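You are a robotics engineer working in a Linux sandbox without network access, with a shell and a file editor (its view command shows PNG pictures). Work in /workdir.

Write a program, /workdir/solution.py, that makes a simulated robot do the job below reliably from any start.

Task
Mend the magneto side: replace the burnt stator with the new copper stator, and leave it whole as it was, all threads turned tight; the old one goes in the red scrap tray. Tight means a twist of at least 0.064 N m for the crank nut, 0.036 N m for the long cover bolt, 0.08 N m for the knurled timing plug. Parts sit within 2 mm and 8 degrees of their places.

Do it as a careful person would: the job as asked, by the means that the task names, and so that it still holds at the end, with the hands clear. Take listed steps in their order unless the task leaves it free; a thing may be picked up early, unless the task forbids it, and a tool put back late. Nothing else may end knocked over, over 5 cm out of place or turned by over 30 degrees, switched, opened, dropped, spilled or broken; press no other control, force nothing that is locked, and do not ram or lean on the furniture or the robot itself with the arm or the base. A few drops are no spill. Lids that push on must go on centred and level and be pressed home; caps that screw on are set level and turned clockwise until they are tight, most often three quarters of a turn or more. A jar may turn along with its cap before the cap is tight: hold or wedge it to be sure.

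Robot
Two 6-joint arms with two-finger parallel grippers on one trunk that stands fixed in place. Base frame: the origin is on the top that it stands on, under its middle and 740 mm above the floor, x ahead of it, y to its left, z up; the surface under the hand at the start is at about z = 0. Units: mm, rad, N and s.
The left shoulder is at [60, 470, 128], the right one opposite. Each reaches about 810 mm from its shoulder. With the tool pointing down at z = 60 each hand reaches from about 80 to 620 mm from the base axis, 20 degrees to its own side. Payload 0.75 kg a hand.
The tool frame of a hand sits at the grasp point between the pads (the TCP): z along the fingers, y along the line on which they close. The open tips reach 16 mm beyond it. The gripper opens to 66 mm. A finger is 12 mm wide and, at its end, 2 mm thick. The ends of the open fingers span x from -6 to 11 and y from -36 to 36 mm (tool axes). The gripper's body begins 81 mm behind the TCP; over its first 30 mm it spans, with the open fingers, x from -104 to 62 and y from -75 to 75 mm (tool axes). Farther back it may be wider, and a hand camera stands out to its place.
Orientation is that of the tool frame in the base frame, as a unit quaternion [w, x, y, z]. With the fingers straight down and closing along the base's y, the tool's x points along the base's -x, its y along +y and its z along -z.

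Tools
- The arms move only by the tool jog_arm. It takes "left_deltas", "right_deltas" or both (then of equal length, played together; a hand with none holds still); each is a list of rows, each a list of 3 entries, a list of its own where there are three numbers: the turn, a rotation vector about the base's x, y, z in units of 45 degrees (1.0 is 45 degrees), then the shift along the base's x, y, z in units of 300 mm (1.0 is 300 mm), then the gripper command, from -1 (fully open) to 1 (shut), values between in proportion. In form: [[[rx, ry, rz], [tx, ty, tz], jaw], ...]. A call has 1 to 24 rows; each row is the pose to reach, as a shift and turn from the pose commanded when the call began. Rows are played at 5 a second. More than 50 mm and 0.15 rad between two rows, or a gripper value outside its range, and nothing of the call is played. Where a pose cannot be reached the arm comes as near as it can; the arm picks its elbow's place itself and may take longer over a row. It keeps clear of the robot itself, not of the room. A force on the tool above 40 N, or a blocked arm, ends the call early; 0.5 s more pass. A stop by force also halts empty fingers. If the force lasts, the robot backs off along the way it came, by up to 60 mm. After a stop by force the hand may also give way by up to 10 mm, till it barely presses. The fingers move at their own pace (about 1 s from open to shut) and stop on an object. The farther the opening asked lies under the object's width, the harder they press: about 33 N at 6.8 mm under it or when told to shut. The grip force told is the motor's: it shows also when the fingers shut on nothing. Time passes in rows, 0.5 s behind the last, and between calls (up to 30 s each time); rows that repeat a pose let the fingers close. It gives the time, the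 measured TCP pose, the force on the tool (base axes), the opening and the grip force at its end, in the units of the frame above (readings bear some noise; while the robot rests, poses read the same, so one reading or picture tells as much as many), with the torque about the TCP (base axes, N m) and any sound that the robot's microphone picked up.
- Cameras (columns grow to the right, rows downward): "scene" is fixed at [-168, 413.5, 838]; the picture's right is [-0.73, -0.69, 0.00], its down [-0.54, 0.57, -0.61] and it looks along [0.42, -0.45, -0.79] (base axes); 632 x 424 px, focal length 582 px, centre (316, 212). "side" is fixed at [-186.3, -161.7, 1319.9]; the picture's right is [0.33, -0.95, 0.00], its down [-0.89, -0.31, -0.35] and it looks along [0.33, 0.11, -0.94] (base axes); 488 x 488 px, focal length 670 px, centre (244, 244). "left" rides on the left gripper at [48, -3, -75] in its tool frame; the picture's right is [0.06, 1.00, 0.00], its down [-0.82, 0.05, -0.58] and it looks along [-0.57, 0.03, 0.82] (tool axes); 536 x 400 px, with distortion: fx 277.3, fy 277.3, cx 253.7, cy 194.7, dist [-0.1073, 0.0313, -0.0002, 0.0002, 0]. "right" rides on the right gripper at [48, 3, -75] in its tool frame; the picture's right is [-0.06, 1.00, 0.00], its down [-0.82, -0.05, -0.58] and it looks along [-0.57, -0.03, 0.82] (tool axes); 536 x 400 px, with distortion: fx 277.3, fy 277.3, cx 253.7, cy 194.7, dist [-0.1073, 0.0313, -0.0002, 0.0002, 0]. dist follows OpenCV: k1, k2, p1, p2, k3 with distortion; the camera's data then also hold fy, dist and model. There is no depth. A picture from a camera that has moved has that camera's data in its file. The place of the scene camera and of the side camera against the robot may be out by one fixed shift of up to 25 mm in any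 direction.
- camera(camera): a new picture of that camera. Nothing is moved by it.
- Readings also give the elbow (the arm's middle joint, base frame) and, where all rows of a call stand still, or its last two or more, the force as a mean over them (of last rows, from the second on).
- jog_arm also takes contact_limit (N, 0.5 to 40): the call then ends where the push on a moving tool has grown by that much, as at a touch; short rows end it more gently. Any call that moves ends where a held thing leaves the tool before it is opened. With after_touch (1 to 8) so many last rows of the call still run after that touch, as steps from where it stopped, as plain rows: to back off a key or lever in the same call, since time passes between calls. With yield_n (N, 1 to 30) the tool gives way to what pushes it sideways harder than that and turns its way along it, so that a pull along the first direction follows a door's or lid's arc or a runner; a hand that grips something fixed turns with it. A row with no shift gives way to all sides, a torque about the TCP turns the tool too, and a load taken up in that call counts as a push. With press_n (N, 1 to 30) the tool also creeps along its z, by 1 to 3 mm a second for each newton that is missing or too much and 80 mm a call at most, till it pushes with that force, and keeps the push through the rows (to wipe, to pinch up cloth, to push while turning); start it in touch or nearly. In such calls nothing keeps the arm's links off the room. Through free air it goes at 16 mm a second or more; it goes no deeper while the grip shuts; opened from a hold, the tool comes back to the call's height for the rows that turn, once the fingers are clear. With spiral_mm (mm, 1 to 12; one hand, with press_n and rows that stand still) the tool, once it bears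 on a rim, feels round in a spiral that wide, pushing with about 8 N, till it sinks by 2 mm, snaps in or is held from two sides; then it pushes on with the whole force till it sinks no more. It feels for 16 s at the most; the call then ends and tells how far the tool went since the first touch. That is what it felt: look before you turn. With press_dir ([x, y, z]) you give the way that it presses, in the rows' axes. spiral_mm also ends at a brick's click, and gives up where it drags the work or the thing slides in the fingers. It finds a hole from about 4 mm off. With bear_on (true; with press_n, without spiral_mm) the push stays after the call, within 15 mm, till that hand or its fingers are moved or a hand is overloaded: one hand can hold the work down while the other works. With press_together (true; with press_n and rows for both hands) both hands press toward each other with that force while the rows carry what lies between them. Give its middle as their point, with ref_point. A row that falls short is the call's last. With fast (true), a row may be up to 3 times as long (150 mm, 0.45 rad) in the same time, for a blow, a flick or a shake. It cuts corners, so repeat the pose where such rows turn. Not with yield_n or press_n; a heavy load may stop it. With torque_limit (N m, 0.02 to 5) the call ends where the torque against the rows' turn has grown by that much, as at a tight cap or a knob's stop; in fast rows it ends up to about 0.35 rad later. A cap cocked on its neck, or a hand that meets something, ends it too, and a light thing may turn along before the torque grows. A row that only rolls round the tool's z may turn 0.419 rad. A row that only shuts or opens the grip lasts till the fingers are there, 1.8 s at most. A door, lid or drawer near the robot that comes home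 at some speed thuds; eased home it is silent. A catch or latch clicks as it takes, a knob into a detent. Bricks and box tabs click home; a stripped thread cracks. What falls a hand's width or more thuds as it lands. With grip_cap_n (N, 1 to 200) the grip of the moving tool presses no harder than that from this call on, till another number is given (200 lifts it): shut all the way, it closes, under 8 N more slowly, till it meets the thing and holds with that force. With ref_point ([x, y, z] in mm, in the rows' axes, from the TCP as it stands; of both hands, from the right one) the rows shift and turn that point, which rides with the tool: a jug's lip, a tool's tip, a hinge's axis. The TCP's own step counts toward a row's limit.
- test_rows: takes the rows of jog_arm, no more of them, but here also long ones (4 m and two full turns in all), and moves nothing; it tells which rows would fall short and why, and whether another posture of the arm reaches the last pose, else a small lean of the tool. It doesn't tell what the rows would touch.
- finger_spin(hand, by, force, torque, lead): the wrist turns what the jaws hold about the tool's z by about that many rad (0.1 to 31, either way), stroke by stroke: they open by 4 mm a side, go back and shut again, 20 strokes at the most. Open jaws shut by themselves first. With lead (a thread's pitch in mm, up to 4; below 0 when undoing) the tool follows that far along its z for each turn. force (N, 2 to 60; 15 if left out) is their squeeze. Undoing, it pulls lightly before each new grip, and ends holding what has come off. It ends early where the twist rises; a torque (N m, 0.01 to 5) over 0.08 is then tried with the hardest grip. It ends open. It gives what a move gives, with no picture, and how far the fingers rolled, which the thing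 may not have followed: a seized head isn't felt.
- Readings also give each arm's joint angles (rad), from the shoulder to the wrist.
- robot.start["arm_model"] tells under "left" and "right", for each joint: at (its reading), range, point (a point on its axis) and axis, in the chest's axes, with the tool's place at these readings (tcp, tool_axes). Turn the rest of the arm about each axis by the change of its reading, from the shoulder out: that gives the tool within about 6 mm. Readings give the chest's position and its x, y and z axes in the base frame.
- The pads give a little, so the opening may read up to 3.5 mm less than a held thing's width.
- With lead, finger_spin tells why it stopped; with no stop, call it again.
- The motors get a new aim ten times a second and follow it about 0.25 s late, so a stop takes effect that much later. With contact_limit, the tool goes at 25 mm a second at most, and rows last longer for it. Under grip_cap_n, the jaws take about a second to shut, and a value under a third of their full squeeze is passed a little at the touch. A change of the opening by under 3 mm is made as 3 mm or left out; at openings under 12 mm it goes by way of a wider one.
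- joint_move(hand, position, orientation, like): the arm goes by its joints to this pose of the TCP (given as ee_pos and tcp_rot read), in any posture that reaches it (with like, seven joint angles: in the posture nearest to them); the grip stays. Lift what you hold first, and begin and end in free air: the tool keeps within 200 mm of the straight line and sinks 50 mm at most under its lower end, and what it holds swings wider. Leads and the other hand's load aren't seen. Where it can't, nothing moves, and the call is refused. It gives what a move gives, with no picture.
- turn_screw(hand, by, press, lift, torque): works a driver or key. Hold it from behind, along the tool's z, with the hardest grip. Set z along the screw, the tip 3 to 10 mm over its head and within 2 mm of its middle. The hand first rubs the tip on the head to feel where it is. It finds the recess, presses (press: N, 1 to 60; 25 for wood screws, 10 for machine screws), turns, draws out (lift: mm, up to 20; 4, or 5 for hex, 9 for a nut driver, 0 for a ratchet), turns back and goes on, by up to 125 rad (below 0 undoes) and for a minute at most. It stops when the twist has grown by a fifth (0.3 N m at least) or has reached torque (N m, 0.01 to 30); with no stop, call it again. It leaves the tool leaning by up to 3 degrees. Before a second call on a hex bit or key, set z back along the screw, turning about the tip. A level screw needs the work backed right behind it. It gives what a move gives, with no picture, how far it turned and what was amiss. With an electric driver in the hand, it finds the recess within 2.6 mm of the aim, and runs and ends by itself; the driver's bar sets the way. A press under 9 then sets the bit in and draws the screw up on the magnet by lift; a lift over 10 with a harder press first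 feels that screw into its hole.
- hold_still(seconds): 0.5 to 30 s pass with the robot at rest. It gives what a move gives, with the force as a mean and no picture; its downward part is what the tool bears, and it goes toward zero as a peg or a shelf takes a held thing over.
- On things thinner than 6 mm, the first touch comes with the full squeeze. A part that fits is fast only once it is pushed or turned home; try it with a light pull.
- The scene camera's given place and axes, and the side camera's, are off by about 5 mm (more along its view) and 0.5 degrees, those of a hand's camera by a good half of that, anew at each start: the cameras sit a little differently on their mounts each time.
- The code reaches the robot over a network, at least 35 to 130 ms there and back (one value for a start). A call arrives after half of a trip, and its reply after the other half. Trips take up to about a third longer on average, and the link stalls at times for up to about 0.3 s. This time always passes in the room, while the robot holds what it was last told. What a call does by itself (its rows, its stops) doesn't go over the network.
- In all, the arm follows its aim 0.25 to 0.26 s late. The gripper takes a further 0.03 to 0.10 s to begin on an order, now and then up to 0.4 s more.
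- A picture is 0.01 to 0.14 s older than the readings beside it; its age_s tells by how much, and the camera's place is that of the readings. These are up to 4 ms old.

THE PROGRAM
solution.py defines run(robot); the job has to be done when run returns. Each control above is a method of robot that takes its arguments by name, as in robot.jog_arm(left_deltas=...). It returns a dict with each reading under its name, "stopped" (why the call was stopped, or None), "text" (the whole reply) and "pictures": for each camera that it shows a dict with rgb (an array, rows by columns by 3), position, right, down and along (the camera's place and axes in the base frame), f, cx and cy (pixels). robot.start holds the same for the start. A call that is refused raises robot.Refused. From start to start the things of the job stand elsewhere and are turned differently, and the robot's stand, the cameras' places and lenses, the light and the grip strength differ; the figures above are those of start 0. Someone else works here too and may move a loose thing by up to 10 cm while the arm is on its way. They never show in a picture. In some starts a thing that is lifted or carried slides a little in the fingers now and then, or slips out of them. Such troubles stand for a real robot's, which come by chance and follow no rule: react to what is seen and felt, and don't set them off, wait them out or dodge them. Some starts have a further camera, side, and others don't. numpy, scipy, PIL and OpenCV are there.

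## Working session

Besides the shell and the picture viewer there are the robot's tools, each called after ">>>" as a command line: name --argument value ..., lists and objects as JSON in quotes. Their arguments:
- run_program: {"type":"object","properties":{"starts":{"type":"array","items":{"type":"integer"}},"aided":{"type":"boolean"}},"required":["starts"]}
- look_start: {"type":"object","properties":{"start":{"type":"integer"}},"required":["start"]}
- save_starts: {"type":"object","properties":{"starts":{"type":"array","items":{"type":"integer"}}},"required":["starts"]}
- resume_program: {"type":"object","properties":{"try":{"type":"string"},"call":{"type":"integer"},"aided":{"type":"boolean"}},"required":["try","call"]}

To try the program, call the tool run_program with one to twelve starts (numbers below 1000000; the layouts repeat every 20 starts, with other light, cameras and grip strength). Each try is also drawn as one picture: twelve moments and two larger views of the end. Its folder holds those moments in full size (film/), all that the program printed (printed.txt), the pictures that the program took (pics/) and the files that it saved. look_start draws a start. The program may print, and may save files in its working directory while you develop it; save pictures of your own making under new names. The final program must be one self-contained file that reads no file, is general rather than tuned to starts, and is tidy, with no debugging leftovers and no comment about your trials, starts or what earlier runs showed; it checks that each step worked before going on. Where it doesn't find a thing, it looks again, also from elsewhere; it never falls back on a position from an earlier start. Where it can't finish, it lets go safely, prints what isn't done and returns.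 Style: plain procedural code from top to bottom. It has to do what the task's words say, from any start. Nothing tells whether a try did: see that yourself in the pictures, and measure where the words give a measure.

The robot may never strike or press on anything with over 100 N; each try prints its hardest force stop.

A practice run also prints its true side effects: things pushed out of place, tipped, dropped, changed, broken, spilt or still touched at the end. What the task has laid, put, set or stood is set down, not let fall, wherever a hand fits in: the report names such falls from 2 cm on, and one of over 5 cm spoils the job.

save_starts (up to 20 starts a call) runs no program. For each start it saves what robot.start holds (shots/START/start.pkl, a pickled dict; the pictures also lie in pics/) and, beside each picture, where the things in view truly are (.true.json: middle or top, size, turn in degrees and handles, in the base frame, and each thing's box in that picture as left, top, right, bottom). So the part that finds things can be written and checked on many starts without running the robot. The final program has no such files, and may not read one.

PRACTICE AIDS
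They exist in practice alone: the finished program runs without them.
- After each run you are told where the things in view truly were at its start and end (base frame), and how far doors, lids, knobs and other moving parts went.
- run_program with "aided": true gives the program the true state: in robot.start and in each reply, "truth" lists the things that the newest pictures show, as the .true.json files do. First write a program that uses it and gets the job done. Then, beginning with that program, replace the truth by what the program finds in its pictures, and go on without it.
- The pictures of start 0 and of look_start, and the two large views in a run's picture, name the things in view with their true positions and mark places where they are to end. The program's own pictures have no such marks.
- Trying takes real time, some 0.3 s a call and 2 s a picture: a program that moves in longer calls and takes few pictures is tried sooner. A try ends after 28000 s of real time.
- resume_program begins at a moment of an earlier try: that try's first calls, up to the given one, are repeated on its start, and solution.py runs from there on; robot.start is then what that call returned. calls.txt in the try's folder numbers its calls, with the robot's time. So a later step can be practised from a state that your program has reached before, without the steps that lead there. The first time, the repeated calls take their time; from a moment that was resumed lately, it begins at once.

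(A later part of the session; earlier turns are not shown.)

```bash
cd /workdir; cat src/10_head.py src/20_arm.py
```

```text
"""Replace the burnt stator on the magneto side of the engine.

Each arm is first calibrated against the engine with its hand camera. Then the bolts, cover, nut,
washer and flywheel come off and are parked on free bench, the stators are swapped, and all goes
back in reverse order, with the twist of every thread measured.

Places are in the engine's frame: the origin is on the crank axis at the height of the bench, z is
up and the sprocket lies toward -y. Lengths are in mm; angles are in rad unless said otherwise.
"""
from itertools import permutations
from types import SimpleNamespace as Record

import cv2
import numpy as np

UP = np.array([0.0, 0.0, 1.0])
FLAT = np.array([1.0, 1.0, 0.0])
DOWN = np.diag([-1.0, 1.0, -1.0])
DEG = np.pi / 180

world = Record()


class Stuck(Exception):
    """The job cannot be carried on."""


class Lost(Exception):
    """A part is no longer where it was thought to be, and has to be picked up anew."""


# ---------------------------------------------------------------- geometry

def turn(vector):
    """The rotation matrix of a rotation vector."""
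    return cv2.Rodrigues(np.array(vector, float))[0]


def quaternion(R):
    """The unit quaternion [w, x, y, z] of a rotation matrix."""
    skew = [R[2, 1] - R[1, 2], R[0, 2] - R[2, 0], R[1, 0] - R[0, 1]]
    table = np.empty((4, 4))
    table[0, 0] = 1 + np.trace(R)
    table[0, 1:] = table[1:, 0] = skew
    table[1:, 1:] = R + R.T + (1 - np.trace(R)) * np.eye(3)
    row = table[np.argmax(np.diag(table))]
    return row / np.linalg.norm(row) * (1 if row[0] >= 0 else -1)


def turn_vector(R):
    """The rotation vector of a rotation matrix."""
    w, *axis = quaternion(R)
    size = np.linalg.norm(axis)
    return np.array(axis) * 2 * np.arctan2(size, w) / max(size, 1e-12)


def from_quaternion(wxyz):
    size = np.linalg.norm(wxyz[1:])
    return turn(np.array(wxyz[1:]) * 2 * np.arctan2(size, wxyz[0]) / max(size, 1e-12))


def nearest_rotation(matrix):
    u, _, vt = np.linalg.svd(matrix)
    return u @ vt


def spin(angle):
    return turn(angle * UP)


def heading(vector):
    return np.arctan2(vector[1], vector[0])


def wrap(angle, period=2 * np.pi):
    return (angle + period / 2) % period - period / 2


def polar(radius, degrees, z=0.0):
    return np.array([radius * np.cos(degrees * DEG), radius * np.sin(degrees * DEG), z])


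def span(vector):
    """The level length of a vector."""
    return np.hypot(vector[0], vector[1])


def ramp(value, low, high):
    return np.clip((value - low) / (high - low), 0, 1)


# ---------------------------------------------------------------- arm model

JOINTS = [0, 1, 3, 4, 5, 6]
ROLL_END = 2.7
POLE_RADIUS = 24
# Calibration: joint offsets, camera shift, camera turn, give under gravity, shift of the arm.
OFFSETS, LENS_SHIFT, LENS_TURN, GIVE, SHIFT = (slice(a, b) for a, b in ((0, 6), (6, 9), (9, 12), (12, 15), (15, 18)))
CALIBRATION_SPREAD = np.array([.02, .015, .015, .05, .05, .05] + [3] * 3 + [.005] * 3 + [.015] * 3 + [30, 30, 3])


def make_arm(start, name):
    """All that is kept about one arm, beginning with its nominal model in the base frame."""
    model, picture = start['arm_model'][name], start['pictures'][name]
    chest, middle = nearest_rotation(np.array(start['chest axes']).T), np.array(start['chest position'])
    axes = np.array(model['axis'])[JOINTS] @ chest.T
    tool = from_quaternion(start[name + '_tcp_rot'])
    lens_R, lens_t = camera_place(picture)
    return Record(name=name, side=1 if name == 'left' else -1, zero=np.array(model['at'])[JOINTS],
                  points=np.array(model['point'])[JOINTS] @ chest.T + middle,
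                  axes=axes / np.linalg.norm(axes, axis=1)[:, None],
                  tcp=chest @ model['tcp'] + middle, tool=chest @ nearest_rotation(np.array(model['tool_axes']).T),
                  lens_R=tool.T @ lens_R, lens_t=(lens_t - start[name + '_ee_pos']) @ tool,
                  calibration=np.zeros(18), expected=np.zeros(18), spread=CALIBRATION_SPREAD.copy(), views=[],
                  jaw=-1.0, load=0.0, held=None, parked=False)


def forward(arm, q):
    """The nominal TCP, tool axes and Jacobian in the base frame."""
    R, t, axes, points = np.eye(3), np.zeros(3), [], []
    for axis, point, angle in zip(arm.axes, arm.points, q - arm.zero):
        axes.append(R @ axis)
        points.append(R @ point + t)
        R = R @ turn(axis * angle)
        t = points[-1] - R @ point
    p, axes = R @ arm.tcp + t, np.array(axes)
    return p, R @ arm.tool, np.vstack([np.cross(axes, p - np.array(points)).T, axes.T])


def weight_levers(arm, q):
    """How strongly the hand's weight turns each joint; about 1 at the shoulder of a stretched arm."""
    _, R, J = forward(arm, q)
    return (J[2] + np.cross(J[3:].T, -130 * R[:, 2])[:, 2]) / 500


def joint_errors(arm, q, calibration):
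    shoulder, elbow, wrist = calibration[GIVE]
    return calibration[OFFSETS] + weight_levers(arm, q) * [0, shoulder, elbow, wrist, wrist, 0]


def pose(arm, q=None, calibration=None):
    """Where the tool truly is at these readings."""
    q = arm.q if q is None else q
    calibration = arm.calibration if calibration is None else calibration
    p, R, _ = forward(arm, q + joint_errors(arm, q, calibration))
    return (p - world.origin) @ world.axes - calibration[SHIFT], world.axes.T @ R


def lens_pose(arm, q, calibration):
    p, R = pose(arm, q, calibration)
    return R @ turn(calibration[LENS_TURN]) @ arm.lens_R, p + R @ (arm.lens_t + calibration[LENS_SHIFT])


def readings_for(arm, p, R, near=None):
    """The joint readings at which the tool truly has this pose."""
    p, R = world.axes @ (p + arm.calibration[SHIFT]) + world.origin, world.axes @ R
    q = (arm.q if near is None else near) + arm.calibration[OFFSETS]
    scale = np.array([1 / 300] * 3 + [1] * 3)
    for _ in range(60):
        at, axes, J = forward(arm, q)
        miss, J = np.r_[p - at, turn_vector(R @ axes.T)] * scale, J * scale[:, None]
        if np.abs(miss).max() < 1e-6:
            break
        step = np.linalg.solve(J.T @ J + 1e-6 * np.eye(6), J.T @ miss)
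        q = q + step * min(1, 0.3 / np.abs(step).max())
    else:
        raise Stuck(f'the {arm.name} arm cannot reach a place that it needs')
    q = q - joint_errors(arm, q - arm.calibration[OFFSETS], arm.calibration)
    return np.r_[q[:5], wrap(q[5])]


def shoulder(arm):
    return ((arm.points[0] - world.origin) @ world.axes - arm.calibration[SHIFT]) * FLAT


def pole():
    """The foot of the trunk's pole."""
    shifts = [arm.calibration[SHIFT] for arm in world.arms if arm.views] or [np.zeros(3)]
    return (-world.origin @ world.axes - np.mean(shifts, 0)) * FLAT


def reach(arm, p):
    return span(p - shoulder(arm))


def nearest_arm(p):
    return min(world.arms, key=lambda arm: reach(arm, p))


def upright(arm, p, roll=0.0):
    """Tool axes that point straight down at p with the last joint at about this angle."""
    return spin(heading(p - shoulder(arm)) + arm.side * roll - arm.side * arm.calibration[5]) @ DOWN


def stretch(arm, p, R):
    """The distance from the shoulder to the wrist, which is about 604 mm with the elbow straight."""
    return np.linalg.norm(p - 196 * R[:, 2] - shoulder(arm) - 128 * UP)


def body_corners(p, R):
    """The outermost points of the gripper's rails, camera and rear box."""
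    rows = ((-104, 22), (-70, 22), (-32, 76), (32, 76), (64, 20))
    return np.array([[x, y, -110] for x, half in rows for y in (-half, 0, half)]) @ R.T + p


def finger_corners(p, R, opening):
    """Points on the outer edges of the fingers, which widen toward their roots."""
    return np.array([[x, way * (opening / 2 + 2 + 0.435 * up), 16 - up] for way in (-1, 1)
                     for up in (0, 10, 25, 42, 60, 80) for x in (-2 - 0.35 * up, 8 + 0.2 * up)]) @ R.T + p


def clears_pole(p, R):
    return span((body_corners(p, R) - pole()).T).min() > POLE_RADIUS + 14


# ---------------------------------------------------------------- arm control

def call(control, **arguments):
    """Use a control of the robot and take in the readings that it gives."""
    reply = getattr(world.robot, control)(**arguments)
    if 'left_ee_pos' in reply:
        take_readings(reply)
    world.snapped |= 'snap' in reply['text']
    return reply


def take_readings(reply):
    """The joint angles read coarsely, so the finer tool pose is used to refine them."""
    trust = np.array([12.0] * 3 + [1000.0] * 3)
    for arm in world.arms:
        q = np.array(reply[arm.name + '_joint angles'])[JOINTS]
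        p, R, J = forward(arm, q)
        read = from_quaternion(reply[arm.name + '_tcp_rot'])
        miss, J = np.r_[reply[arm.name + '_ee_pos'] - p, turn_vector(read @ R.T)] * trust, J * trust[:, None]
        arm.q = q + np.linalg.solve(J.T @ J + 2500 ** 2 * np.eye(6), J.T @ miss)
        arm.width = reply[arm.name + '_grip_width']


def play(arm, q):
    """How far a command must lead each joint to move it down and up, and how far the joint sags."""
    levers = weight_levers(arm, q)
    out = -levers[1]
    sag = np.array([0, 15 * out, 8, 0, 0, 0]) / 1000 - levers * arm.load / 300 * [0, 1, 1, 1, 1, 0]
    return np.array([2, 18 * out, 8, 0, 1, 0]) / 1000, np.array([2, 11 * out, 7, 0, 1, 0]) / 1000, sag


def swing(arm, q):
    """Go to these readings by the joints. This also makes the commanded pose known again."""
    aim = q - play(arm, q)[2]
    p, R, _ = forward(arm, aim)
    call('joint_move', hand=arm.name, position=p.tolist(), orientation=quaternion(R).tolist(),
         like=np.insert(aim, 2, 0).tolist())
    arm.aim, arm.parked = aim, False


def jog(arm, steps, end, **options):
    """Play (turn, shift) steps that end at the joint command `end`. After a stop, relax in place."""
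    rows = [[(w / (np.pi / 4)).tolist(), (shift / 300).tolist(), arm.jaw] for w, shift in steps]
    reply = call('jog_arm', **{arm.name + '_deltas': rows}, **options)
    arm.aim, arm.parked = end, False
    if 'out of reach' in reply['text']:
        reply = {**reply, 'stopped': 'out of reach'}
    if reply['stopped']:
        arm.aim = arm.q
        try:
            swing(arm, arm.q)
        except world.robot.Refused:
            pass
    if arm.held and arm.width < arm.held.widths[0] - 1.5:
        raise Lost(f'the {arm.held.name} left the fingers')
    return reply


def send(arm, aims, **options):
    """Command the joints through these aims, in rows of an allowed length."""
    path, last = [], arm.aim
    for aim in aims:
        (p0, R0, _), (p1, R1, _) = forward(arm, last), forward(arm, aim)
        count = int(max(np.linalg.norm(p1 - p0) / 46, np.linalg.norm(turn_vector(R1 @ R0.T)) / 0.14)) + 1
        path += [last + (aim - last) * (i + 1) / count for i in range(count)]
        last = aim
    for first in range(0, len(path), 20):
        p0, R0, _ = forward(arm, arm.aim)
        part = path[first:first + 20]
        steps = [(turn_vector(R @ R0.T), p - p0) for p, R, _ in (forward(arm, aim) for aim in part)]
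        reply = jog(arm, steps, part[-1], **options)
        if reply['stopped']:
            break
    return reply


def glide(arm, p, R, step=35.0):
    """Move straight to a pose. The commands lead each joint by its friction and end half relaxed."""
    p0, R0 = pose(arm)
    tilt, rolled = np.cross(R0[:, 2], R[:, 2]), readings_for(arm, p, R)[5] - arm.q[5]
    tilt /= np.sinc(np.arccos(min(R0[:, 2] @ R[:, 2], 1)) / np.pi)
    count = int(max(np.linalg.norm(p - p0), 300 * np.linalg.norm(tilt), 300 * abs(rolled)) / step) + 1
    at = q = arm.q
    lead, aims = arm.aim - at + play(arm, at)[2], []
    for share in np.arange(1, count + 1) / count:
        q = readings_for(arm, p0 + (p - p0) * share, turn(tilt * share) @ R0, q)
        q[5] = arm.q[5] + rolled * share
        down, up, sag = play(arm, q)
        moves = np.abs(q - at) > 0.001
        lead = np.where(moves, np.where(q > at, up, -down), lead / 2)
        at = np.where(moves, q, at)
        aims.append(at + lead - sag)
    return send(arm, aims + [aims[-1], at + lead / 2 - sag])


def settle(arm, p, R, within=0.7, height_within=1.0):
    """Close in on a pose, as far as may be by the free-running wrist. False if it is worth another go."""
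    more, last, bias = np.zeros(6), np.zeros(6), np.zeros(6)
    to_base = np.kron(np.eye(2), world.axes)
    for _ in range(12):
        q, (p0, R0) = arm.q, pose(arm)
        miss = to_base @ np.r_[p - p0, turn_vector(R @ R0.T)]
        if span(miss) < within and abs(miss[2]) < height_within and np.linalg.norm(miss[3:]) < 0.75 * DEG:
            return True
        wanted, J = readings_for(arm, p, R) - q, forward(arm, q)[2]
        moves = (np.arange(6) == 0) & (np.abs(wanted) > 0.0015)
        weights = np.array([1, 1, 0, 70, 70, 70])
        rest = miss - J @ (wanted * moves)
        trim = np.linalg.lstsq(J[:, 3:] * weights[:, None], rest * weights, rcond=None)[0]
        rest = rest - J[:, 3:] @ trim
        if abs(rest[2]) > 0.9 * height_within or np.linalg.norm(rest[3:]) > 0.5 * DEG:
            moves[1:3], trim = np.abs(wanted[1:3]) > 0.001, wanted[3:]
        down, up, sag = play(arm, q)
        more = np.where(moves & (wanted * last > 0), more + 0.002 * (np.abs(wanted) > 0.6 * np.abs(last)), 0)
        last = wanted * moves
        friction = np.maximum(np.where(wanted > 0, up, down) - [.0005, .003, .003, 0, 0, 0], 0)
        lead = np.sign(last) * (friction + more * [0.5, 1, 1, 0, 0, 0])
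        goal = q + 0.6 * last + np.r_[0, 0, 0, trim]
        if send(arm, [goal - sag + bias + lead] * 2 + [goal - sag + bias + 0.4 * lead] * 2)['stopped']:
            return True
        bias[3:] = np.clip(bias[3:] + 0.25 * np.clip(goal - arm.q, -0.008, 0.008)[3:], -0.006, 0.006)
    return span(p - pose(arm)[0]) < 1.5 * within


def go(arm, p, R, **tolerances):
    """Move to a pose and close in on it. False if something is in the way."""
    for _ in range(2):
        if glide(arm, p, R)['stopped'] or settle(arm, p, R, **tolerances):
            break
    return np.linalg.norm(p - pose(arm)[0]) < 5


def rise(arm, by):
    p, R = pose(arm)
    return glide(arm, p + by * UP, R, 20)


def lower(arm, p, R, depth):
    """Step down until something bears the tool, at most this far below p. Gives the height above p."""
    rates = np.linalg.solve(forward(arm, arm.q)[2], np.r_[UP, 0, 0, 0])
    step = np.clip(0.01 / np.abs(rates[1:3]).max(), 2, 4)
    for z in np.arange(pose(arm)[0][2] - step, p[2] - depth - step, -step):
        reply = glide(arm, p * FLAT + z * UP, R)
        if reply['stopped'] or pose(arm)[0][2] > z + step * (0.5 if reply[arm.name + '_force'][2] > 12 else 1):
            break
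    return pose(arm)[0][2] - p[2]


def plunge(arm, p, R):
    """Go down to a pose in one brisk stroke. Gives the height above it at which the tool ends."""
    deep, end = (readings_for(arm, p - depth * UP, R) for depth in (7, 2))
    down, up, sag = play(arm, end)
    lead = np.where(end > arm.q, up, -down) * (np.abs(end - arm.q) > 0.001)
    send(arm, [deep + lead - sag, end + lead - sag, end + lead - sag, end + lead / 2 - sag])
    return pose(arm)[0][2] - p[2]


def press(arm, q, newtons):
    """Lean on the joints from these readings, so that the tool pushes down with about this force."""
    aim = q - play(arm, q)[2] - forward(arm, q)[2][2] * newtons / 150e3
    return send(arm, [arm.aim + (aim - arm.aim) * share for share in (0.3, 0.6, 1, 1, 1)])


def roll(arm, angle, pace=0.4, **options):
    """Turn only the last joint, to this angle."""
    change = angle - arm.aim[5]
    count = int(abs(change) / pace) + 1
    axis, start = forward(arm, arm.aim)[2][3:, 5], arm.aim
    for first in range(0, count, 24):
        rows = range(1, min(24, count - first) + 1)
        steps = [(axis * change * row / count, np.zeros(3)) for row in rows]
        reply = jog(arm, steps, np.r_[start[:5], start[5] + change * (first + rows[-1]) / count], **options)
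        if reply['stopped']:
            break
    return reply


def jaws(arm, width, **options):
    """Open the fingers to this width; 0 shuts them."""
    arm.jaw = float(np.clip(1 - width / 33, -1, 1))
    return jog(arm, [(np.zeros(3), np.zeros(3))], arm.aim, **options)
```

```bash
cd /workdir; cat src/45_bench.py src/50_parts.py | head -c 29500
```

```text
# ---------------------------------------------------------------- the bench, and ways across it

CELL, CELLS = 5, 150
GRID = level_grid(np.zeros(2), CELLS, CELL, 0)
CRANK = np.zeros(3)
FIXED_POSTS = CASE_POSTS + OPEN_POSTS[1:] + [(*at, 6, 50, 70) for at in DOWELS]
WORK_AREA = (GRID[..., 0] < 410) & (np.abs(GRID[..., 1] + 40) < 620)
FROM_ENGINE = np.float32(np.maximum(beyond_case(GRID), 0))


def distance_from(mask):
    return cv2.distanceTransform((~mask).astype(np.uint8), cv2.DIST_L2, 5) * CELL


def around(middle):
    """The distance of each cell of the map from a place."""
    return span((GRID - middle).T).T


def off_way(point, end):
    """How far a point lies beside the straight way from the crank to an end. Either may be the whole map."""
    share = np.clip((point * end * FLAT).sum(-1) / ((end * end * FLAT).sum(-1) + 1), 0, 1)
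    return span((point - share[..., None] * end).T).T


def on_map(values, points):
    return sample(values, points[..., 1::-1] / CELL + CELLS)


def map_bench(shots):
    """Map how far each place lies from any thing (room) and from tall things (headroom)."""
    tint, weight = 0, 1e-9
    for shot in shots:
        shot.R, shot.t = lens_pose(shot.arm, shot.q, shot.arm.calibration)
        pixels = project(shot, GRID)
        share = sample(shot.clear, pixels) * (shot.t[2] / np.linalg.norm(GRID - shot.t, axis=2)) ** 10
        tint, weight = tint + sample(shot.tint, pixels) * share[..., None], weight + share
    red, blue = cv2.GaussianBlur(tint / weight[..., None], (0, 0), 1).transpose(2, 0, 1)
    grey = (blue + 0.25 * red > 0.06) & (red < 0.45) | (weight < 1e-3)
    bases = np.any([around(shoulder(arm)) < 110 for arm in world.arms], 0)
    ahead = (GRID - pole()) @ world.axes[0] > 40
    large = distance_from(~(grey & ahead & (FROM_ENGINE > 20))) > 45
    tall = (distance_from(large) < 46) | bases | (around(pole()) < POLE_RADIUS) | ~WORK_AREA
    world.stains, world.headroom = cv2.GaussianBlur(red, (0, 0), 4), distance_from(tall)
    world.room = distance_from(grey | (red - 0.5 * blue > 0.24) | (FROM_ENGINE < 10) | tall)


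def crowding(p, R, part):
    """How much the hand is hemmed in at this pose by things other than the part: 0 when it is well clear."""
    points = np.vstack([finger_corners(p, R, part.opening), body_corners(p + 30 * R[:, 2], R)])
    z = points[:, 2]
    posts = [(*other.t[:2], other.radius, 0, other.t[2] + other.top) for other in other_parts(part)
             if other.placed or other.mounted]
    gaps = [np.maximum(span((points - [x, y, 0]).T) - radius, z - top) for x, y, radius, _, top in posts + FIXED_POSTS]
    gaps += [np.maximum(beyond_case(points), z - 45), np.maximum(np.abs(span(points.T) - 70) - 3, z - 60)]
    unknown = np.maximum(on_map(world.room, points), z - 55)
    return (ramp(np.min(gaps + [unknown], 0), 6, -6).sum() / 2 + 3 * ramp(np.array(gaps), 1, -3).sum()
            + 4 * ramp(on_map(world.headroom, points).min(), 30, 0))


def plan_spots(arm, parts, ways):
    """Places for these parts in turn: near the engine, with room for the hand and away from where others pass."""
    margin = np.minimum(world.headroom - 105, 480 - around(shoulder(arm)))
    drawbacks = 0.03 * around(CRANK) + 10 * ramp(off_way(world.tray, GRID), 130, 80) + 20 * np.maximum(world.stains, 0)
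    plan = Record(arm=arm, spots=[], merit=-0.05 * reach(arm, CRANK))
    for part in parts:
        fits, merit = np.minimum(margin, world.room - max(part.radius + 10, 40)), -drawbacks
        for other, spot in plan.spots:
            fits = np.minimum(fits, around(spot) - max(other.radius + part.radius + 25, other.radius + 50, part.radius + 50))
            merit -= 0.15 * other.top * ramp(off_way(spot, GRID), other.radius + 60, other.radius)
        for end in ways + [spot for _, spot in plan.spots]:
            merit -= 0.15 * part.top * ramp(off_way(GRID, end), part.radius + 60, part.radius)
        merit += np.minimum(fits, 15) + 2 * np.minimum(fits, 0)
        best = np.unravel_index(merit.argmax(), merit.shape)
        plan.spots.append((part, GRID[best]))
        plan.merit += merit[best] if fits[best] > -12 else -np.inf
    return plan


def choose_spots(parts, ways):
    """Settle which arm works at the crank and where it puts the parts that are to go back."""
    arms = [arm for arm in world.arms if reach(arm, CRANK) < 505 or arm is nearest_arm(CRANK)]
    plan = max((plan_spots(arm, order, ways) for arm in arms for order in permutations(parts)), key=lambda plan: plan.merit)
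    if plan.merit == -np.inf:
        raise Stuck('there is no room on the bench for the parts')
    world.arm = plan.arm
    for part, spot in plan.spots:
        part.spot = spot
    note('spots', plan.arm.name, plan.merit, *[f'{part.name} {spot[:2]}' for part, spot in plan.spots])


def detour(arm, start, end):
    """The places to pass between two places so as to keep away from tall things: none or one."""
    def cost(*places):
        legs = [(on_map(world.headroom, np.linspace(a, b, 20)), span(b - a)) for a, b in zip(places, places[1:])]
        return sum(length * np.mean(1 + (np.maximum(125 - gaps, 0) / 15) ** 2) for gaps, length in legs)

    limit = max(reach(arm, start), reach(arm, end))
    vias = level_grid((start + end) / 2, 4, 40, end[2]).reshape(-1, 3)
    ways = [[]] + [[via] for via in vias if 200 < reach(arm, via) < limit]
    return min(ways, key=lambda way: cost(start, *way, end) + 60 * len(way))


def hang(part, R):
    """How far a part that is so turned reaches below its origin."""
    return part.radius * span(R[:, 2]) + part.top * max(-R[2, 2], 0)


def clear_height(part, R):
    """The height at which a tool that is so turned carries the part over all low things."""
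    axes = R @ part.grip.R.T
    return 118 + max(part.overhang + hang(part, axes) + axes[2] @ part.grip.p, 16)


def travel(arm, p, R):
    """Rise above all low things, cross over to a pose and come down to it. Ends where something is in the way."""
    for other in world.arms:
        if other is not arm:
            park(other)
    here, axes = pose(arm)
    legs = [(p, R, 35)]
    if span(p - here) > 12:
        z = max(clear_height(arm.held, axes), clear_height(arm.held, R)) if arm.held else 180
        start, above = (at * FLAT + max(z, at[2]) * UP for at in (here, p))
        rolled = readings_for(arm, p, R)[5]
        legs = ([(start, leaning(arm, start, axes), 25)] * int(here[2] < z - 3)
                + [(via, leaning(arm, via, upright(arm, via, rolled)), 35) for via in detour(arm, start, above)]
                + [(above, leaning(arm, above, R), 35)] * int(above[2] > p[2] + 10) + legs)
    for leg in legs:
        if glide(arm, *leg)['stopped']:
            break


def park(arm):
    if not arm.parked:
        p = shoulder(arm) + polar(240, 0, 320) @ world.axes
        here, axes = pose(arm)
        if here[2] < 170:
            glide(arm, here * FLAT + 180 * UP, leaning(arm, here * FLAT + 180 * UP, axes), 25)
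        for via in detour(arm, pose(arm)[0], p) + [p]:
            glide(arm, via, leaning(arm, via, upright(arm, via)), 45)
        arm.parked = True


def look_at(arm, target, distance, angle, retreat):
    """A picture of a place from above. Where the hand has no room, it is taken from nearer to the retreat."""
    for share in np.linspace(0, 1, 9):
        for more in (0, 0.6, -0.6, 1.2, -1.2, 1.8, -1.8):
            aim = target + (retreat - target) * share
            p, R = view_pose(arm, aim, distance, np.clip(angle + more, -ROLL_END, ROLL_END))
            fits = on_map(world.headroom, body_corners(p, R)).min() > 10 and clears_pole(p, R)
            if fits and reach(arm, p) > 190 and stretch(arm, p, R) < 590:
                travel(arm, p, R)
                return shoot(arm)
    return shoot(arm)


# ---------------------------------------------------------------- the parts

def grips(contact, pad, headings, leans=(0,)):
    """Tool poses in a part's frame that put a point of the pads on a point of the part."""
    axes = [spin((degrees - 90) * DEG) @ DOWN @ turn([0, lean * DEG, 0]) for degrees in headings for lean in leans]
    return [Record(R=R, p=np.array(contact) - R @ pad) for R in axes]


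def attitudes(tilts, spins=(0,)):
    """Ways in which a fallen part may lie, but for the direction of its tilt."""
    return [turn([tilt * DEG, 0, 0]) @ spin(degrees * DEG) for tilt in tilts for degrees in spins]


def make_part(name, seat, radius, top, outline, yaws, falls, all_grips, opening, widths, load=0):
    """A part's frame has its origin under its middle. Its seat is where it rests, not turned, on the engine."""
    return Record(name=name, seat=seat * UP, radius=radius, top=top, small=radius < 20, outline=outline,
                  yaws=np.array(yaws) * DEG, falls=falls, grips=all_grips, opening=opening, widths=widths, load=load,
                  overhang=0, pace=12, R=np.eye(3), t=seat * UP, mounted=True, placed=False, fallen=False,
                  grip=None, failed=[])


def make_parts():
    any_way, sixths = range(0, 360, 15), range(30, 360, 60)
    stator_grips = [grip for lug in (60, 180, 300)
                    for grip in grips(polar(2.7, lug, 9), (3, 0, 11.5), (lug, lug + 180), (-10, -5, 0, 5, 10))]
    stator = (58.5, 40, 15, stator_outline, range(0, 120, 5), attitudes((10, 24), range(0, 60, 10)),
              stator_grips, 66, (53, 60), 1)
    parts = Record(
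        cover=make_part('cover', 60, 90, 79, cover_outline, [0], attitudes((6, 14, 22)),
                        grips(75 * UP, (2, 0, 10), any_way), 46, (26, 31.5), 4),
        nut=make_part('crank nut', 104.2, 11, 11, nut_outline, range(0, 60, 10), attitudes((10, 97), (0, 30)) + attitudes([172]),
                      grips(7 * UP, (2, 0, 11.5), sixths, (-12, 0, 12)), 32, (15, 19.5)),
        washer=make_part('washer', 94, 13, 3, washer_outline, [0], attitudes((5, 27)),
                         grips(1.5 * UP, (3, 0, 15), any_way, (-27, -10, 0, 10, 27)), 36, (20.5, 25)),
        flywheel=make_part('flywheel', 56, 50, 38, flywheel_outline, range(0, 360, 10), attitudes((8, 20, 34, 50)),
                           grips(33 * UP, (3, 0, 12), sixths, (-12, 0, 12)), 44, (26.5, 31), 3),
        burnt=make_part('burnt stator', *stator), copper=make_part('copper stator', *stator))
    parts.copper.mounted = False
    # The loose bolts hang out below the cover. They and the nut leave the mouth of a thread only under a slow pull.
    parts.cover.overhang = 10
    parts.cover.pace = parts.nut.pace = 0.6
    return parts


def poles(degrees):
    """Points on the windings of these poles of a stator."""
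    return np.array([polar(radius, bearing, 13) for radius in (27, 32) for bearing in degrees])


COPPER_PATCHES = [(poles((30, 150, 210, 270, 330)), COPPER, 6), (poles((90,)), COPPER, -1),
                  (circle(8, 0, 6), BENCH, 1), (circle(48, 6, 12), BENCH, 1)]
RIB_POINTS = np.array([[[way * x, y * np.sqrt(59 ** 2 - x ** 2), 56.5] for y in np.linspace(-1, 1, 41)]
                       for way in (-1, 1) for x in np.r_[31:40:0.25, 45:54:0.25]])


def along_ribs(shot, R, t, within, step):
    """The cover's axes, turned by up to so many degrees until they run along the ribs on its top."""
    def sharpness(axes):
        a, b = (project(shot, (RIB_POINTS + [x, 0, 0]) @ axes.T + t) for x in (-0.25, 0.25))
        slope = sample(shot.channels[..., 0], b) - sample(shot.channels[..., 0], a)
        return (np.mean(np.clip(slope, -0.03, 0.03) * (sample(shot.clear, a) > 0.99), 1) ** 2).sum()

    return max((R @ spin(degrees * DEG) for degrees in np.arange(-within, within, step)), key=sharpness)


def coppery(shot, R, t):
    """How much a stator at this pose looks like the new one, which has copper on all poles but a white one."""
    copper, white = (sample(shot.materials[..., COPPER], project(shot, points @ R.T + t)).mean()
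                     for points, _, _ in COPPER_PATCHES[:2])
    return copper - white / 2


def fit_outline(shot, part, R, t, spread, ranges=(6, 4, 3, 2, 2)):
    """Where a part has fallen, it may as well be brighter as darker than what lies round it."""
    def outline(eye):
        *shape, contrast = part.outline(eye)
        return *shape, contrast * (not part.fallen)

    return fit(shot, outline, R, t, spread, ranges)


def fit_part(shot, part, R, t, spread, ranges=(6, 4, 3, 2, 2)):
    """The part's pose near a guess, and whether the picture bears it out."""
    found = fit_outline(shot, part, R, t, spread, ranges)
    if part.name == 'cover':
        found.R = along_ribs(shot, turn(np.cross(R[:, 2], found.R[:, 2])) @ R, found.t, 4, 0.1)
    found.good = found.share > (0.75 if part.small and not part.fallen else 0.6) and found.whole > 0.35
    return found


def leeway(part, shift):
    """The spread for fitting a loose part: one that stands on the bench has a known height and no tilt."""
    if part.fallen:
        return [shift, shift, 1.5 if part.small else shift] + [0.02 * shift] * 3
    return [shift, shift, 0.4 * shift, 1e-3, 1e-3, 0.025 * shift]


def examine(shot, part, guess):
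    """Fit a part where the search has put it, and settle which way round it lies."""
    spread = leeway(part, 5)
    found = fit_outline(shot, part, guess.R, guess.t, spread)
    R, t = turn(np.cross(guess.R[:, 2], found.R[:, 2])) @ guess.R, found.t
    if part.name == 'cover':
        R = along_ribs(shot, R, t, 90, 1)
        R = max(R, R @ spin(np.pi),
                key=lambda R: search(shot, edge_patches(loose_heads_outline, R), t, 3, 1, [0])[0].score)
    elif not part.small:
        R = max((found.R @ spin(yaw) for yaw in part.yaws),
                key=lambda R: fit_outline(shot, part, R, t, spread, (3, 2)).count)
    found = fit_part(shot, part, R, t, spread)
    found.good &= found.whole > 0.55
    if 'stator' in part.name:
        found.R = max((found.R @ spin(third * 120 * DEG) for third in range(3)), key=lambda R: coppery(shot, R, found.t))
        found.good &= (coppery(shot, found.R, found.t) > 0.4) == (part.name == 'copper stator')
    return found


def other_parts(part):
    return [other for other in vars(world.parts).values() if other is not part]


def could_lie(part, t, level):
    """Whether something bears a part at this level there, and no other part is known to stand in its place."""
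    if level > 10:
        return beyond_case(t) < 25 and not (part.small and span(t) < 40 and level < 60)
    return beyond_case(t) > 0 and all(span(t - other.t) > other.radius for other in other_parts(part) if other.placed)


def spot_part(shot, part, places, fallen):
    """The best fit of a part on these level areas (middle, radius), standing or fallen in any way; or None."""
    guesses, part.fallen = [], fallen
    for middle, radius in places:
        view = without(shot, CASE_RIM[:, :3] + 50 * UP) if part.small and middle[2] < 10 else shot
        for R in part.falls if fallen else [np.eye(3)]:
            step, yaws = (3, np.arange(0, 360, 15) * DEG) if fallen else (2, part.yaws)
            for guess in search(view, edge_patches(part.outline, R), middle + hang(part, R) * UP, radius,
                                1.25 if part.small else step, yaws, 2):
                guess.R, guess.view = guess.R @ R, view
                if guess.score > 0.3 and could_lie(part, guess.t, middle[2]):
                    guesses.append(guess)
    guesses.sort(key=lambda guess: -guess.score)
    fits = [examine(guess.view, part, guess) for guess in guesses[:10 if fallen else 3]]
    for found in sorted(fits, key=lambda found: -found.whole)[:2]: note(' guess', part.name, found.t, round(heading(found.R[:, 0]) / DEG, 1), 't', round(np.arccos(min(1, found.R[2, 2])) / DEG), round(found.share, 2), round(found.whole, 2), found.count, found.good)
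    return max((found for found in fits if found.good), key=lambda found: found.whole, default=None)


def take_overviews():
    """Pictures of the ways of the nut and the washer. Such a part, if it falls, is too plain to be told by its shape."""
    targets = (60 * UP, world.parts.nut.spot, world.parts.washer.spot)
    return [(target, angle, look_at(world.arm, target, 300, angle, CRANK)) for target in targets for angle in (-1.5, 1.5)]


def changes(part):
    """The places where new overviews differ most from the first ones, other than by the work done since."""
    grid = level_grid(part.spot / 2, 160, 2, 0)
    grid[..., 2] = np.where(span(grid.T).T < 50, 82.5, np.where(beyond_case(grid) < 0, 50.5, 0))
    known = [np.vstack([circle(other.radius + 15, z, 12, other.spot) for z in (0, other.top)])
             for other in other_parts(part)] + [np.vstack([circle(16, z, 12) for z in (92, 112)])]
    change = np.zeros(grid.shape[:2], np.float32)
    for (*_, old), (*_, new) in zip(world.overviews, take_overviews()):
        (before, then), (after, now) = ([sample(layer, project(shot, grid)) for layer in (shot.channels, shot.clear)]
                                        for shot in (old, without(new, *known)))
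        unexplained = after - np.clip(after, cv2.erode(before, None), cv2.dilate(before, None))
        difference = np.minimum(np.linalg.norm(unexplained, axis=2), 0.1) * cv2.erode(then * now, None, iterations=3)
        change = np.maximum(change, cv2.GaussianBlur(difference, (0, 0), 3))
    for _ in range(3):
        i, j = np.unravel_index(change.argmax(), change.shape)
        note(' change', grid[i, j], round(float(change[i, j]), 3), true(part.name))
        if change[i, j] > 0.01:
            yield grid[i, j]
        cv2.circle(change, (int(j), int(i)), 14, 0, -1)


def sightings(arm, part):
    """What one look after another shows of a loose part: where it was last, where it may have fallen, round about."""
    last, distance = part.t * FLAT, 240 if part.small else 270
    views = [(last, distance, 0), (last, distance + 60, 1.8), (last, distance + 60, -1.8)]
    views += [(last + offset, distance + 60, 0) for offset in circle(170, 0, 6)]
    for count, (target, distance, angle) in enumerate(views):
        shot = look_at(arm, target + 60 * UP * (beyond_case(target) < 30), distance, angle, part.spot)
        places = [(target, 260), (world.tray + 4 * UP, 50)]
        yield spot_part(shot, part, places, False)
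        if not part.small:
            yield spot_part(shot, part, places + [(np.array([0, -40, z]), 140) for z in (50.5, 66)], True)
        elif count == 2:
            leads = ((place, 14) for place in changes(part)) if world.parts.flywheel.mounted else [(50.5 * UP, 62)]
            for place, radius in leads:
                for angle in (0, 1.8, -1.8):
                    yield spot_part(look_at(arm, place, 200, angle, part.spot), part, [(place, radius)], True)


def find(arm, part):
    jaws(arm, 66)
    for found in sightings(arm, part):
        if found:
            part.R, part.t = found.R, found.t
            note('found', part.name, part.t, round(heading(part.R[:, 0]) / DEG, 1), 't', round(np.arccos(min(1, found.R[2, 2])) / DEG), true(part.name))
            return True
    part.fallen = False
    return False


def lies_at(arm, part, R, t):
    """Whether a picture from where the hand stands shows the part at this pose."""
    found = fit_part(shoot(arm), part, R, t, [2, 2, 2, 0.02, 0.02, 0.05])
    note(' lies', part.name, found.t - t, turn_vector(found.R @ R.T) / DEG, round(found.share, 2), round(found.whole, 2), true(part.name))
    return found.good and np.linalg.norm(found.t - t) < 2.2 and np.linalg.norm(turn_vector(found.R @ R.T)) < 6 * DEG


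# ---------------------------------------------------------------- picking up and setting down

# How far the hand can lean either way about its closing line with the fingertips on the bench, in degrees.
FULL_LEANS = (-45, 32)


def tool_at(grip, R, t, height=0.0):
    """The tool pose that goes with this grip when the part has this pose, raised by a height."""
    return t + R @ grip.p + height * UP, R @ grip.R


def awkwardness(arm, part, p, R):
    """How badly a tool pose suits the wrist's range, the arm's reach and the surroundings."""
    try:
        *_, pitch, rolled = readings_for(arm, p, R)
    except Stuck:
        return 100
    wrist = 0.05 * rolled ** 2 + 20 * ramp(abs(rolled), 2.6, 3.0) + 20 * ramp(abs(pitch - 1.25), 0.8, 1.0)
    return wrist + 6 * ramp(stretch(arm, p + 50 * UP, R), 555, 605) + crowding(p, R, part) + 10 * (not clears_pole(p, R))


def choose_grip(arm, part, places):
    """The grip that is least awkward at all these places, leans least and is unlike those that have just failed."""
    def cost(grip):
        failures = sum(ramp(np.linalg.norm(turn_vector(R.T @ part.R @ grip.R)), 0.7, 0) for R in part.failed)
        return (sum(awkwardness(arm, part, *tool_at(grip, *place)) for place in places)
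                + lean_weight * (1 + grip.R[2, 2]) + 3 * failures)

    lean_weight = 3 if part.fallen else 20 if 'stator' in part.name else 150
    return min(righting_grips(part) if tumbled(part) else part.grips, key=cost)


def tumbled(part):
    return part.name == 'crank nut' and part.R[2, 2] < 0.7


def righting_grips(nut):
    """Grips on the flange of a tumbled nut. They lean, if there is room, against the turn that will right it."""
    hinges = np.arange(0, 360, 30) if nut.R[2, 2] < -0.85 else np.array([heading(nut.R[:, 2]) / DEG - 90])
    return [Record(R=nut.R.T @ grip.R, p=grip.p @ nut.R) for turned, lean in zip((0, 180), FULL_LEANS)
            for grip in grips(3 * nut.R[:, 2], (3, 0, 10), hinges + turned, (0, lean / 2, lean))]


def shut_on(arm, part, grip):
    """Shut the fingers. Whether the opening then shows that they hold the part."""
    jaws(arm, 0, grip_cap_n=200)
    note('shut', part.name, arm.width, pose(arm)[0], true(part.name))
    if not part.widths[0] < arm.width < part.widths[1] + 3 * tumbled(part):
        return False
    arm.held, arm.load, part.grip, part.placed, part.failed = part, part.load, grip, False, []
    return True


def release(arm, width):
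    """Take the load off the arm and open the fingers. The part's place is kept for the next look."""
    part, arm.held, arm.load = arm.held, None, 0.0
    if part:
        p, R = pose(arm)
        axes = R @ part.grip.R.T
        part.R, part.t, part.fallen = spin(heading(axes[:, 0])), p - axes @ part.grip.p, False
        swing(arm, arm.q)
    jaws(arm, width)


def grip_mounted(arm, part, goal):
    """Grip a part in its place on the engine. A wrong opening tells whether the fingers were too high or low."""
    part.R, part.t, height = np.eye(3), part.seat, 0.0
    grip = choose_grip(arm, part, [(part.R, part.t), goal])
    for attempt in range(5):
        if attempt % 2 == 0:
            jaws(arm, 66)
            travel(arm, *tool_at(grip, part.R, part.t, 45))
            sight_engine(arm)
        jaws(arm, part.opening)
        go(arm, *tool_at(grip, part.R, part.t, 15), within=1.0, height_within=2.0)
        go(arm, *tool_at(grip, part.R, part.t, height), height_within=0.7)
        if shut_on(arm, part, grip):
            return
        height += 0.9 if arm.width > part.widths[1] else -0.9
        jaws(arm, part.opening)
    rise(arm, 40)
    part.mounted = False


def grip_loose(arm, part, goal):
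    """Grip a part that has been found, looking again on the way in, in case it has been moved."""
    def before(distance):
        p, R = tool_at(grip, part.R, part.t)
        return p - distance * R[:, 2], R

    grip = choose_grip(arm, part, [(part.R, part.t)] + [goal] * (not part.fallen))
    note(' grip', np.round(part.R @ grip.R[:, 2], 2), round(heading(part.R @ grip.R[:, 1]) / DEG), round(awkwardness(arm, part, *before(0)), 1))
    if part.fallen and awkwardness(arm, part, *before(0)) > 9:
        raise Stuck(f'the {part.name} has fallen where the hand cannot get at it')
    travel(arm, *before(50))
    for distance in (50, 15):
        found = fit_part(shoot(arm), part, part.R, part.t, leeway(part, 3), (8, 5, 3, 2, 2))
        note(' again', found.t - part.t, round(heading(found.R[:, 0]) / DEG, 1), 't', round(np.arccos(min(1, found.R[2, 2])) / DEG), round(found.share, 2), round(found.whole, 2))
        if not found.good:
            break
        part.R, part.t = found.R, found.t
        if distance == 50:
            jaws(arm, part.opening)
            if not go(arm, *before(15), within=1.0, height_within=2.0):
                break
    else:
        if tumbled(part) or (part.name == 'washer' and span(part.t) > 5):
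            there = go(arm, *before(4), height_within=1.5) and lower(arm, *before(0), 4) < 5
        else:
            there = go(arm, *before(0), height_within=0.8)
        if there and shut_on(arm, part, grip):
            return
        jaws(arm, part.opening)
    part.failed.append(part.R @ grip.R)
    glide(arm, *before(50))


def check_hold(arm, supported):
    """Measure in a picture how the part sits in the fingers. Gives how far its rim has moved since the last time."""
    part, (p, R), shot = arm.held, pose(arm), shoot(arm)
    shot.R, shot.t = R.T @ shot.R, (shot.t - p) @ R
    axes, middle = part.grip.R.T, -part.grip.p @ part.grip.R
    tilt = 1e-3 if supported or part.small else 0.04
    spread = [2, 1.5, 0.2 if supported else 1.5, tilt / 4, tilt, 1e-3 if part.name in ('cover', 'washer') else 0.04]
    found = fit_part(shot, part, axes, middle, spread, (8, 6, 4, 3, 2, 2))
    change = np.linalg.norm(found.t - middle) + part.radius * np.linalg.norm(turn_vector(found.R @ axes.T))
    note(' hold', part.name, found.t - middle, turn_vector(found.R @ axes.T) / DEG, round(found.share, 2), round(found.whole, 2), true(part.name))
    if found.share < (0.45 if 'stator' in part.name else 0.6):
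        return np.inf
    part.grip = Record(R=found.R.T, p=-found.t @ found.R)
    return change


def lift_off(arm):
    """Draw the held part straight up until it is clear of the crank."""
    part, (p, R) = arm.held, pose(arm)
    clear = clear_height(part, R)
    for z in (p[2] + 16, p[2] + 30, clear, clear):
        height = pose(arm)[0][2]
        if height < clear - 3:
            glide(arm, p * FLAT + min(z, clear) * UP, R, part.pace if height < p[2] + 13 else 12)
    note('lifted', part.name, pose(arm)[0], true(part.name))
    if pose(arm)[0][2] < clear - 8:
        raise Stuck(f'the {part.name} does not come off')
    part.mounted = False


def set_down(arm, place, R=np.eye(3)):
    """Lower the held part until the bench bears it, and let go."""
    part = arm.held
    travel(arm, *tool_at(part.grip, R, place, 14))
    height = lower(arm, *tool_at(part.grip, R, place), 14)
    note('down', part.name, round(height, 1), true(part.name))
    if height > 12:
        rise(arm, 20)
        raise Stuck(f'the {part.name} meets something where it is to be set down')
    release(arm, part.opening)
    part.placed = True
    rise(arm, 30)


def turn_over(arm, nut):
    """Set a tumbled nut down turned as far toward upright as the hand can lean."""
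    axes = max((DOWN @ turn([0, lean * DEG, 0]) @ nut.grip.R.T for lean in FULL_LEANS), key=lambda R: R[2, 2])
    place = nut.spot + hang(nut, axes) * UP
    set_down(arm, place, min((spin(degrees * DEG) @ axes for degrees in range(0, 360, 15)),
                             key=lambda R: awkwardness(arm, nut, *tool_at(nut.grip, R, place))))


def pick_up(arm, part, goal):
    """One try at gripping a part, wherever it is. False if it is out of sight or reach."""
    if part.mounted:
        grip_mounted(arm, part, goal)
        return True
    if not find(arm, part):
        return False
    if part.small and world.parts.flywheel.mounted and span(part.t) < 67 and part.t[2] < 75:
        return False
    grip_loose(arm, part, goal)
    if arm.held:
        check_hold(arm, not part.fallen)
    return True


def dig_out(part, put_back):
    """Get at a small part that may have fallen into the gap round the flywheel."""
    parts, part.t, part.placed = world.parts, CRANK, False
    above = [(each, refit) for each, refit in ((parts.washer, refit_washer), (parts.flywheel, refit_flywheel))
             if each.mounted]
    for each, _ in above:
        put_aside(each)
    put_aside(part)
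    for _, refit in reversed(above if put_back else []):
        refit()


def handle(arm, part, goal, deliver):
    """Pick a part up and deliver it. If it is missed or slips out, look for it and begin again."""
    to_crank, felt_for = span(goal[1]) < 20, False
    for _ in range(12):
        try:
            if arm.held or pick_up(arm, part, goal):
                if not arm.held:
                    continue
                if span(part.t) < 20:
                    lift_off(arm)
                if tumbled(part):
                    turn_over(arm, part)
                elif to_crank and (part.t[2] > 10 or part.R[2, 2] < 0.99):
                    set_down(arm, part.spot)
                else:
                    return deliver()
            elif span(part.t) < 20 and not part.small and not felt_for:
                part.mounted = felt_for = True
            elif part.small and world.parts.flywheel.mounted:
                dig_out(part, to_crank)
            else:
                raise Stuck(f'the {part.name} was not found')
        except Lost as trouble:
            note('LOST', trouble, pose(arm)[0], true(part.name))
            release(arm, 66)
            # A small part on the crank is hard to see, but easy to feel.
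            part.mounted = part.small and span(part.t) < 80
            rise(arm, 20)
    raise Stuck(f'the {part.name} could not be moved')
```

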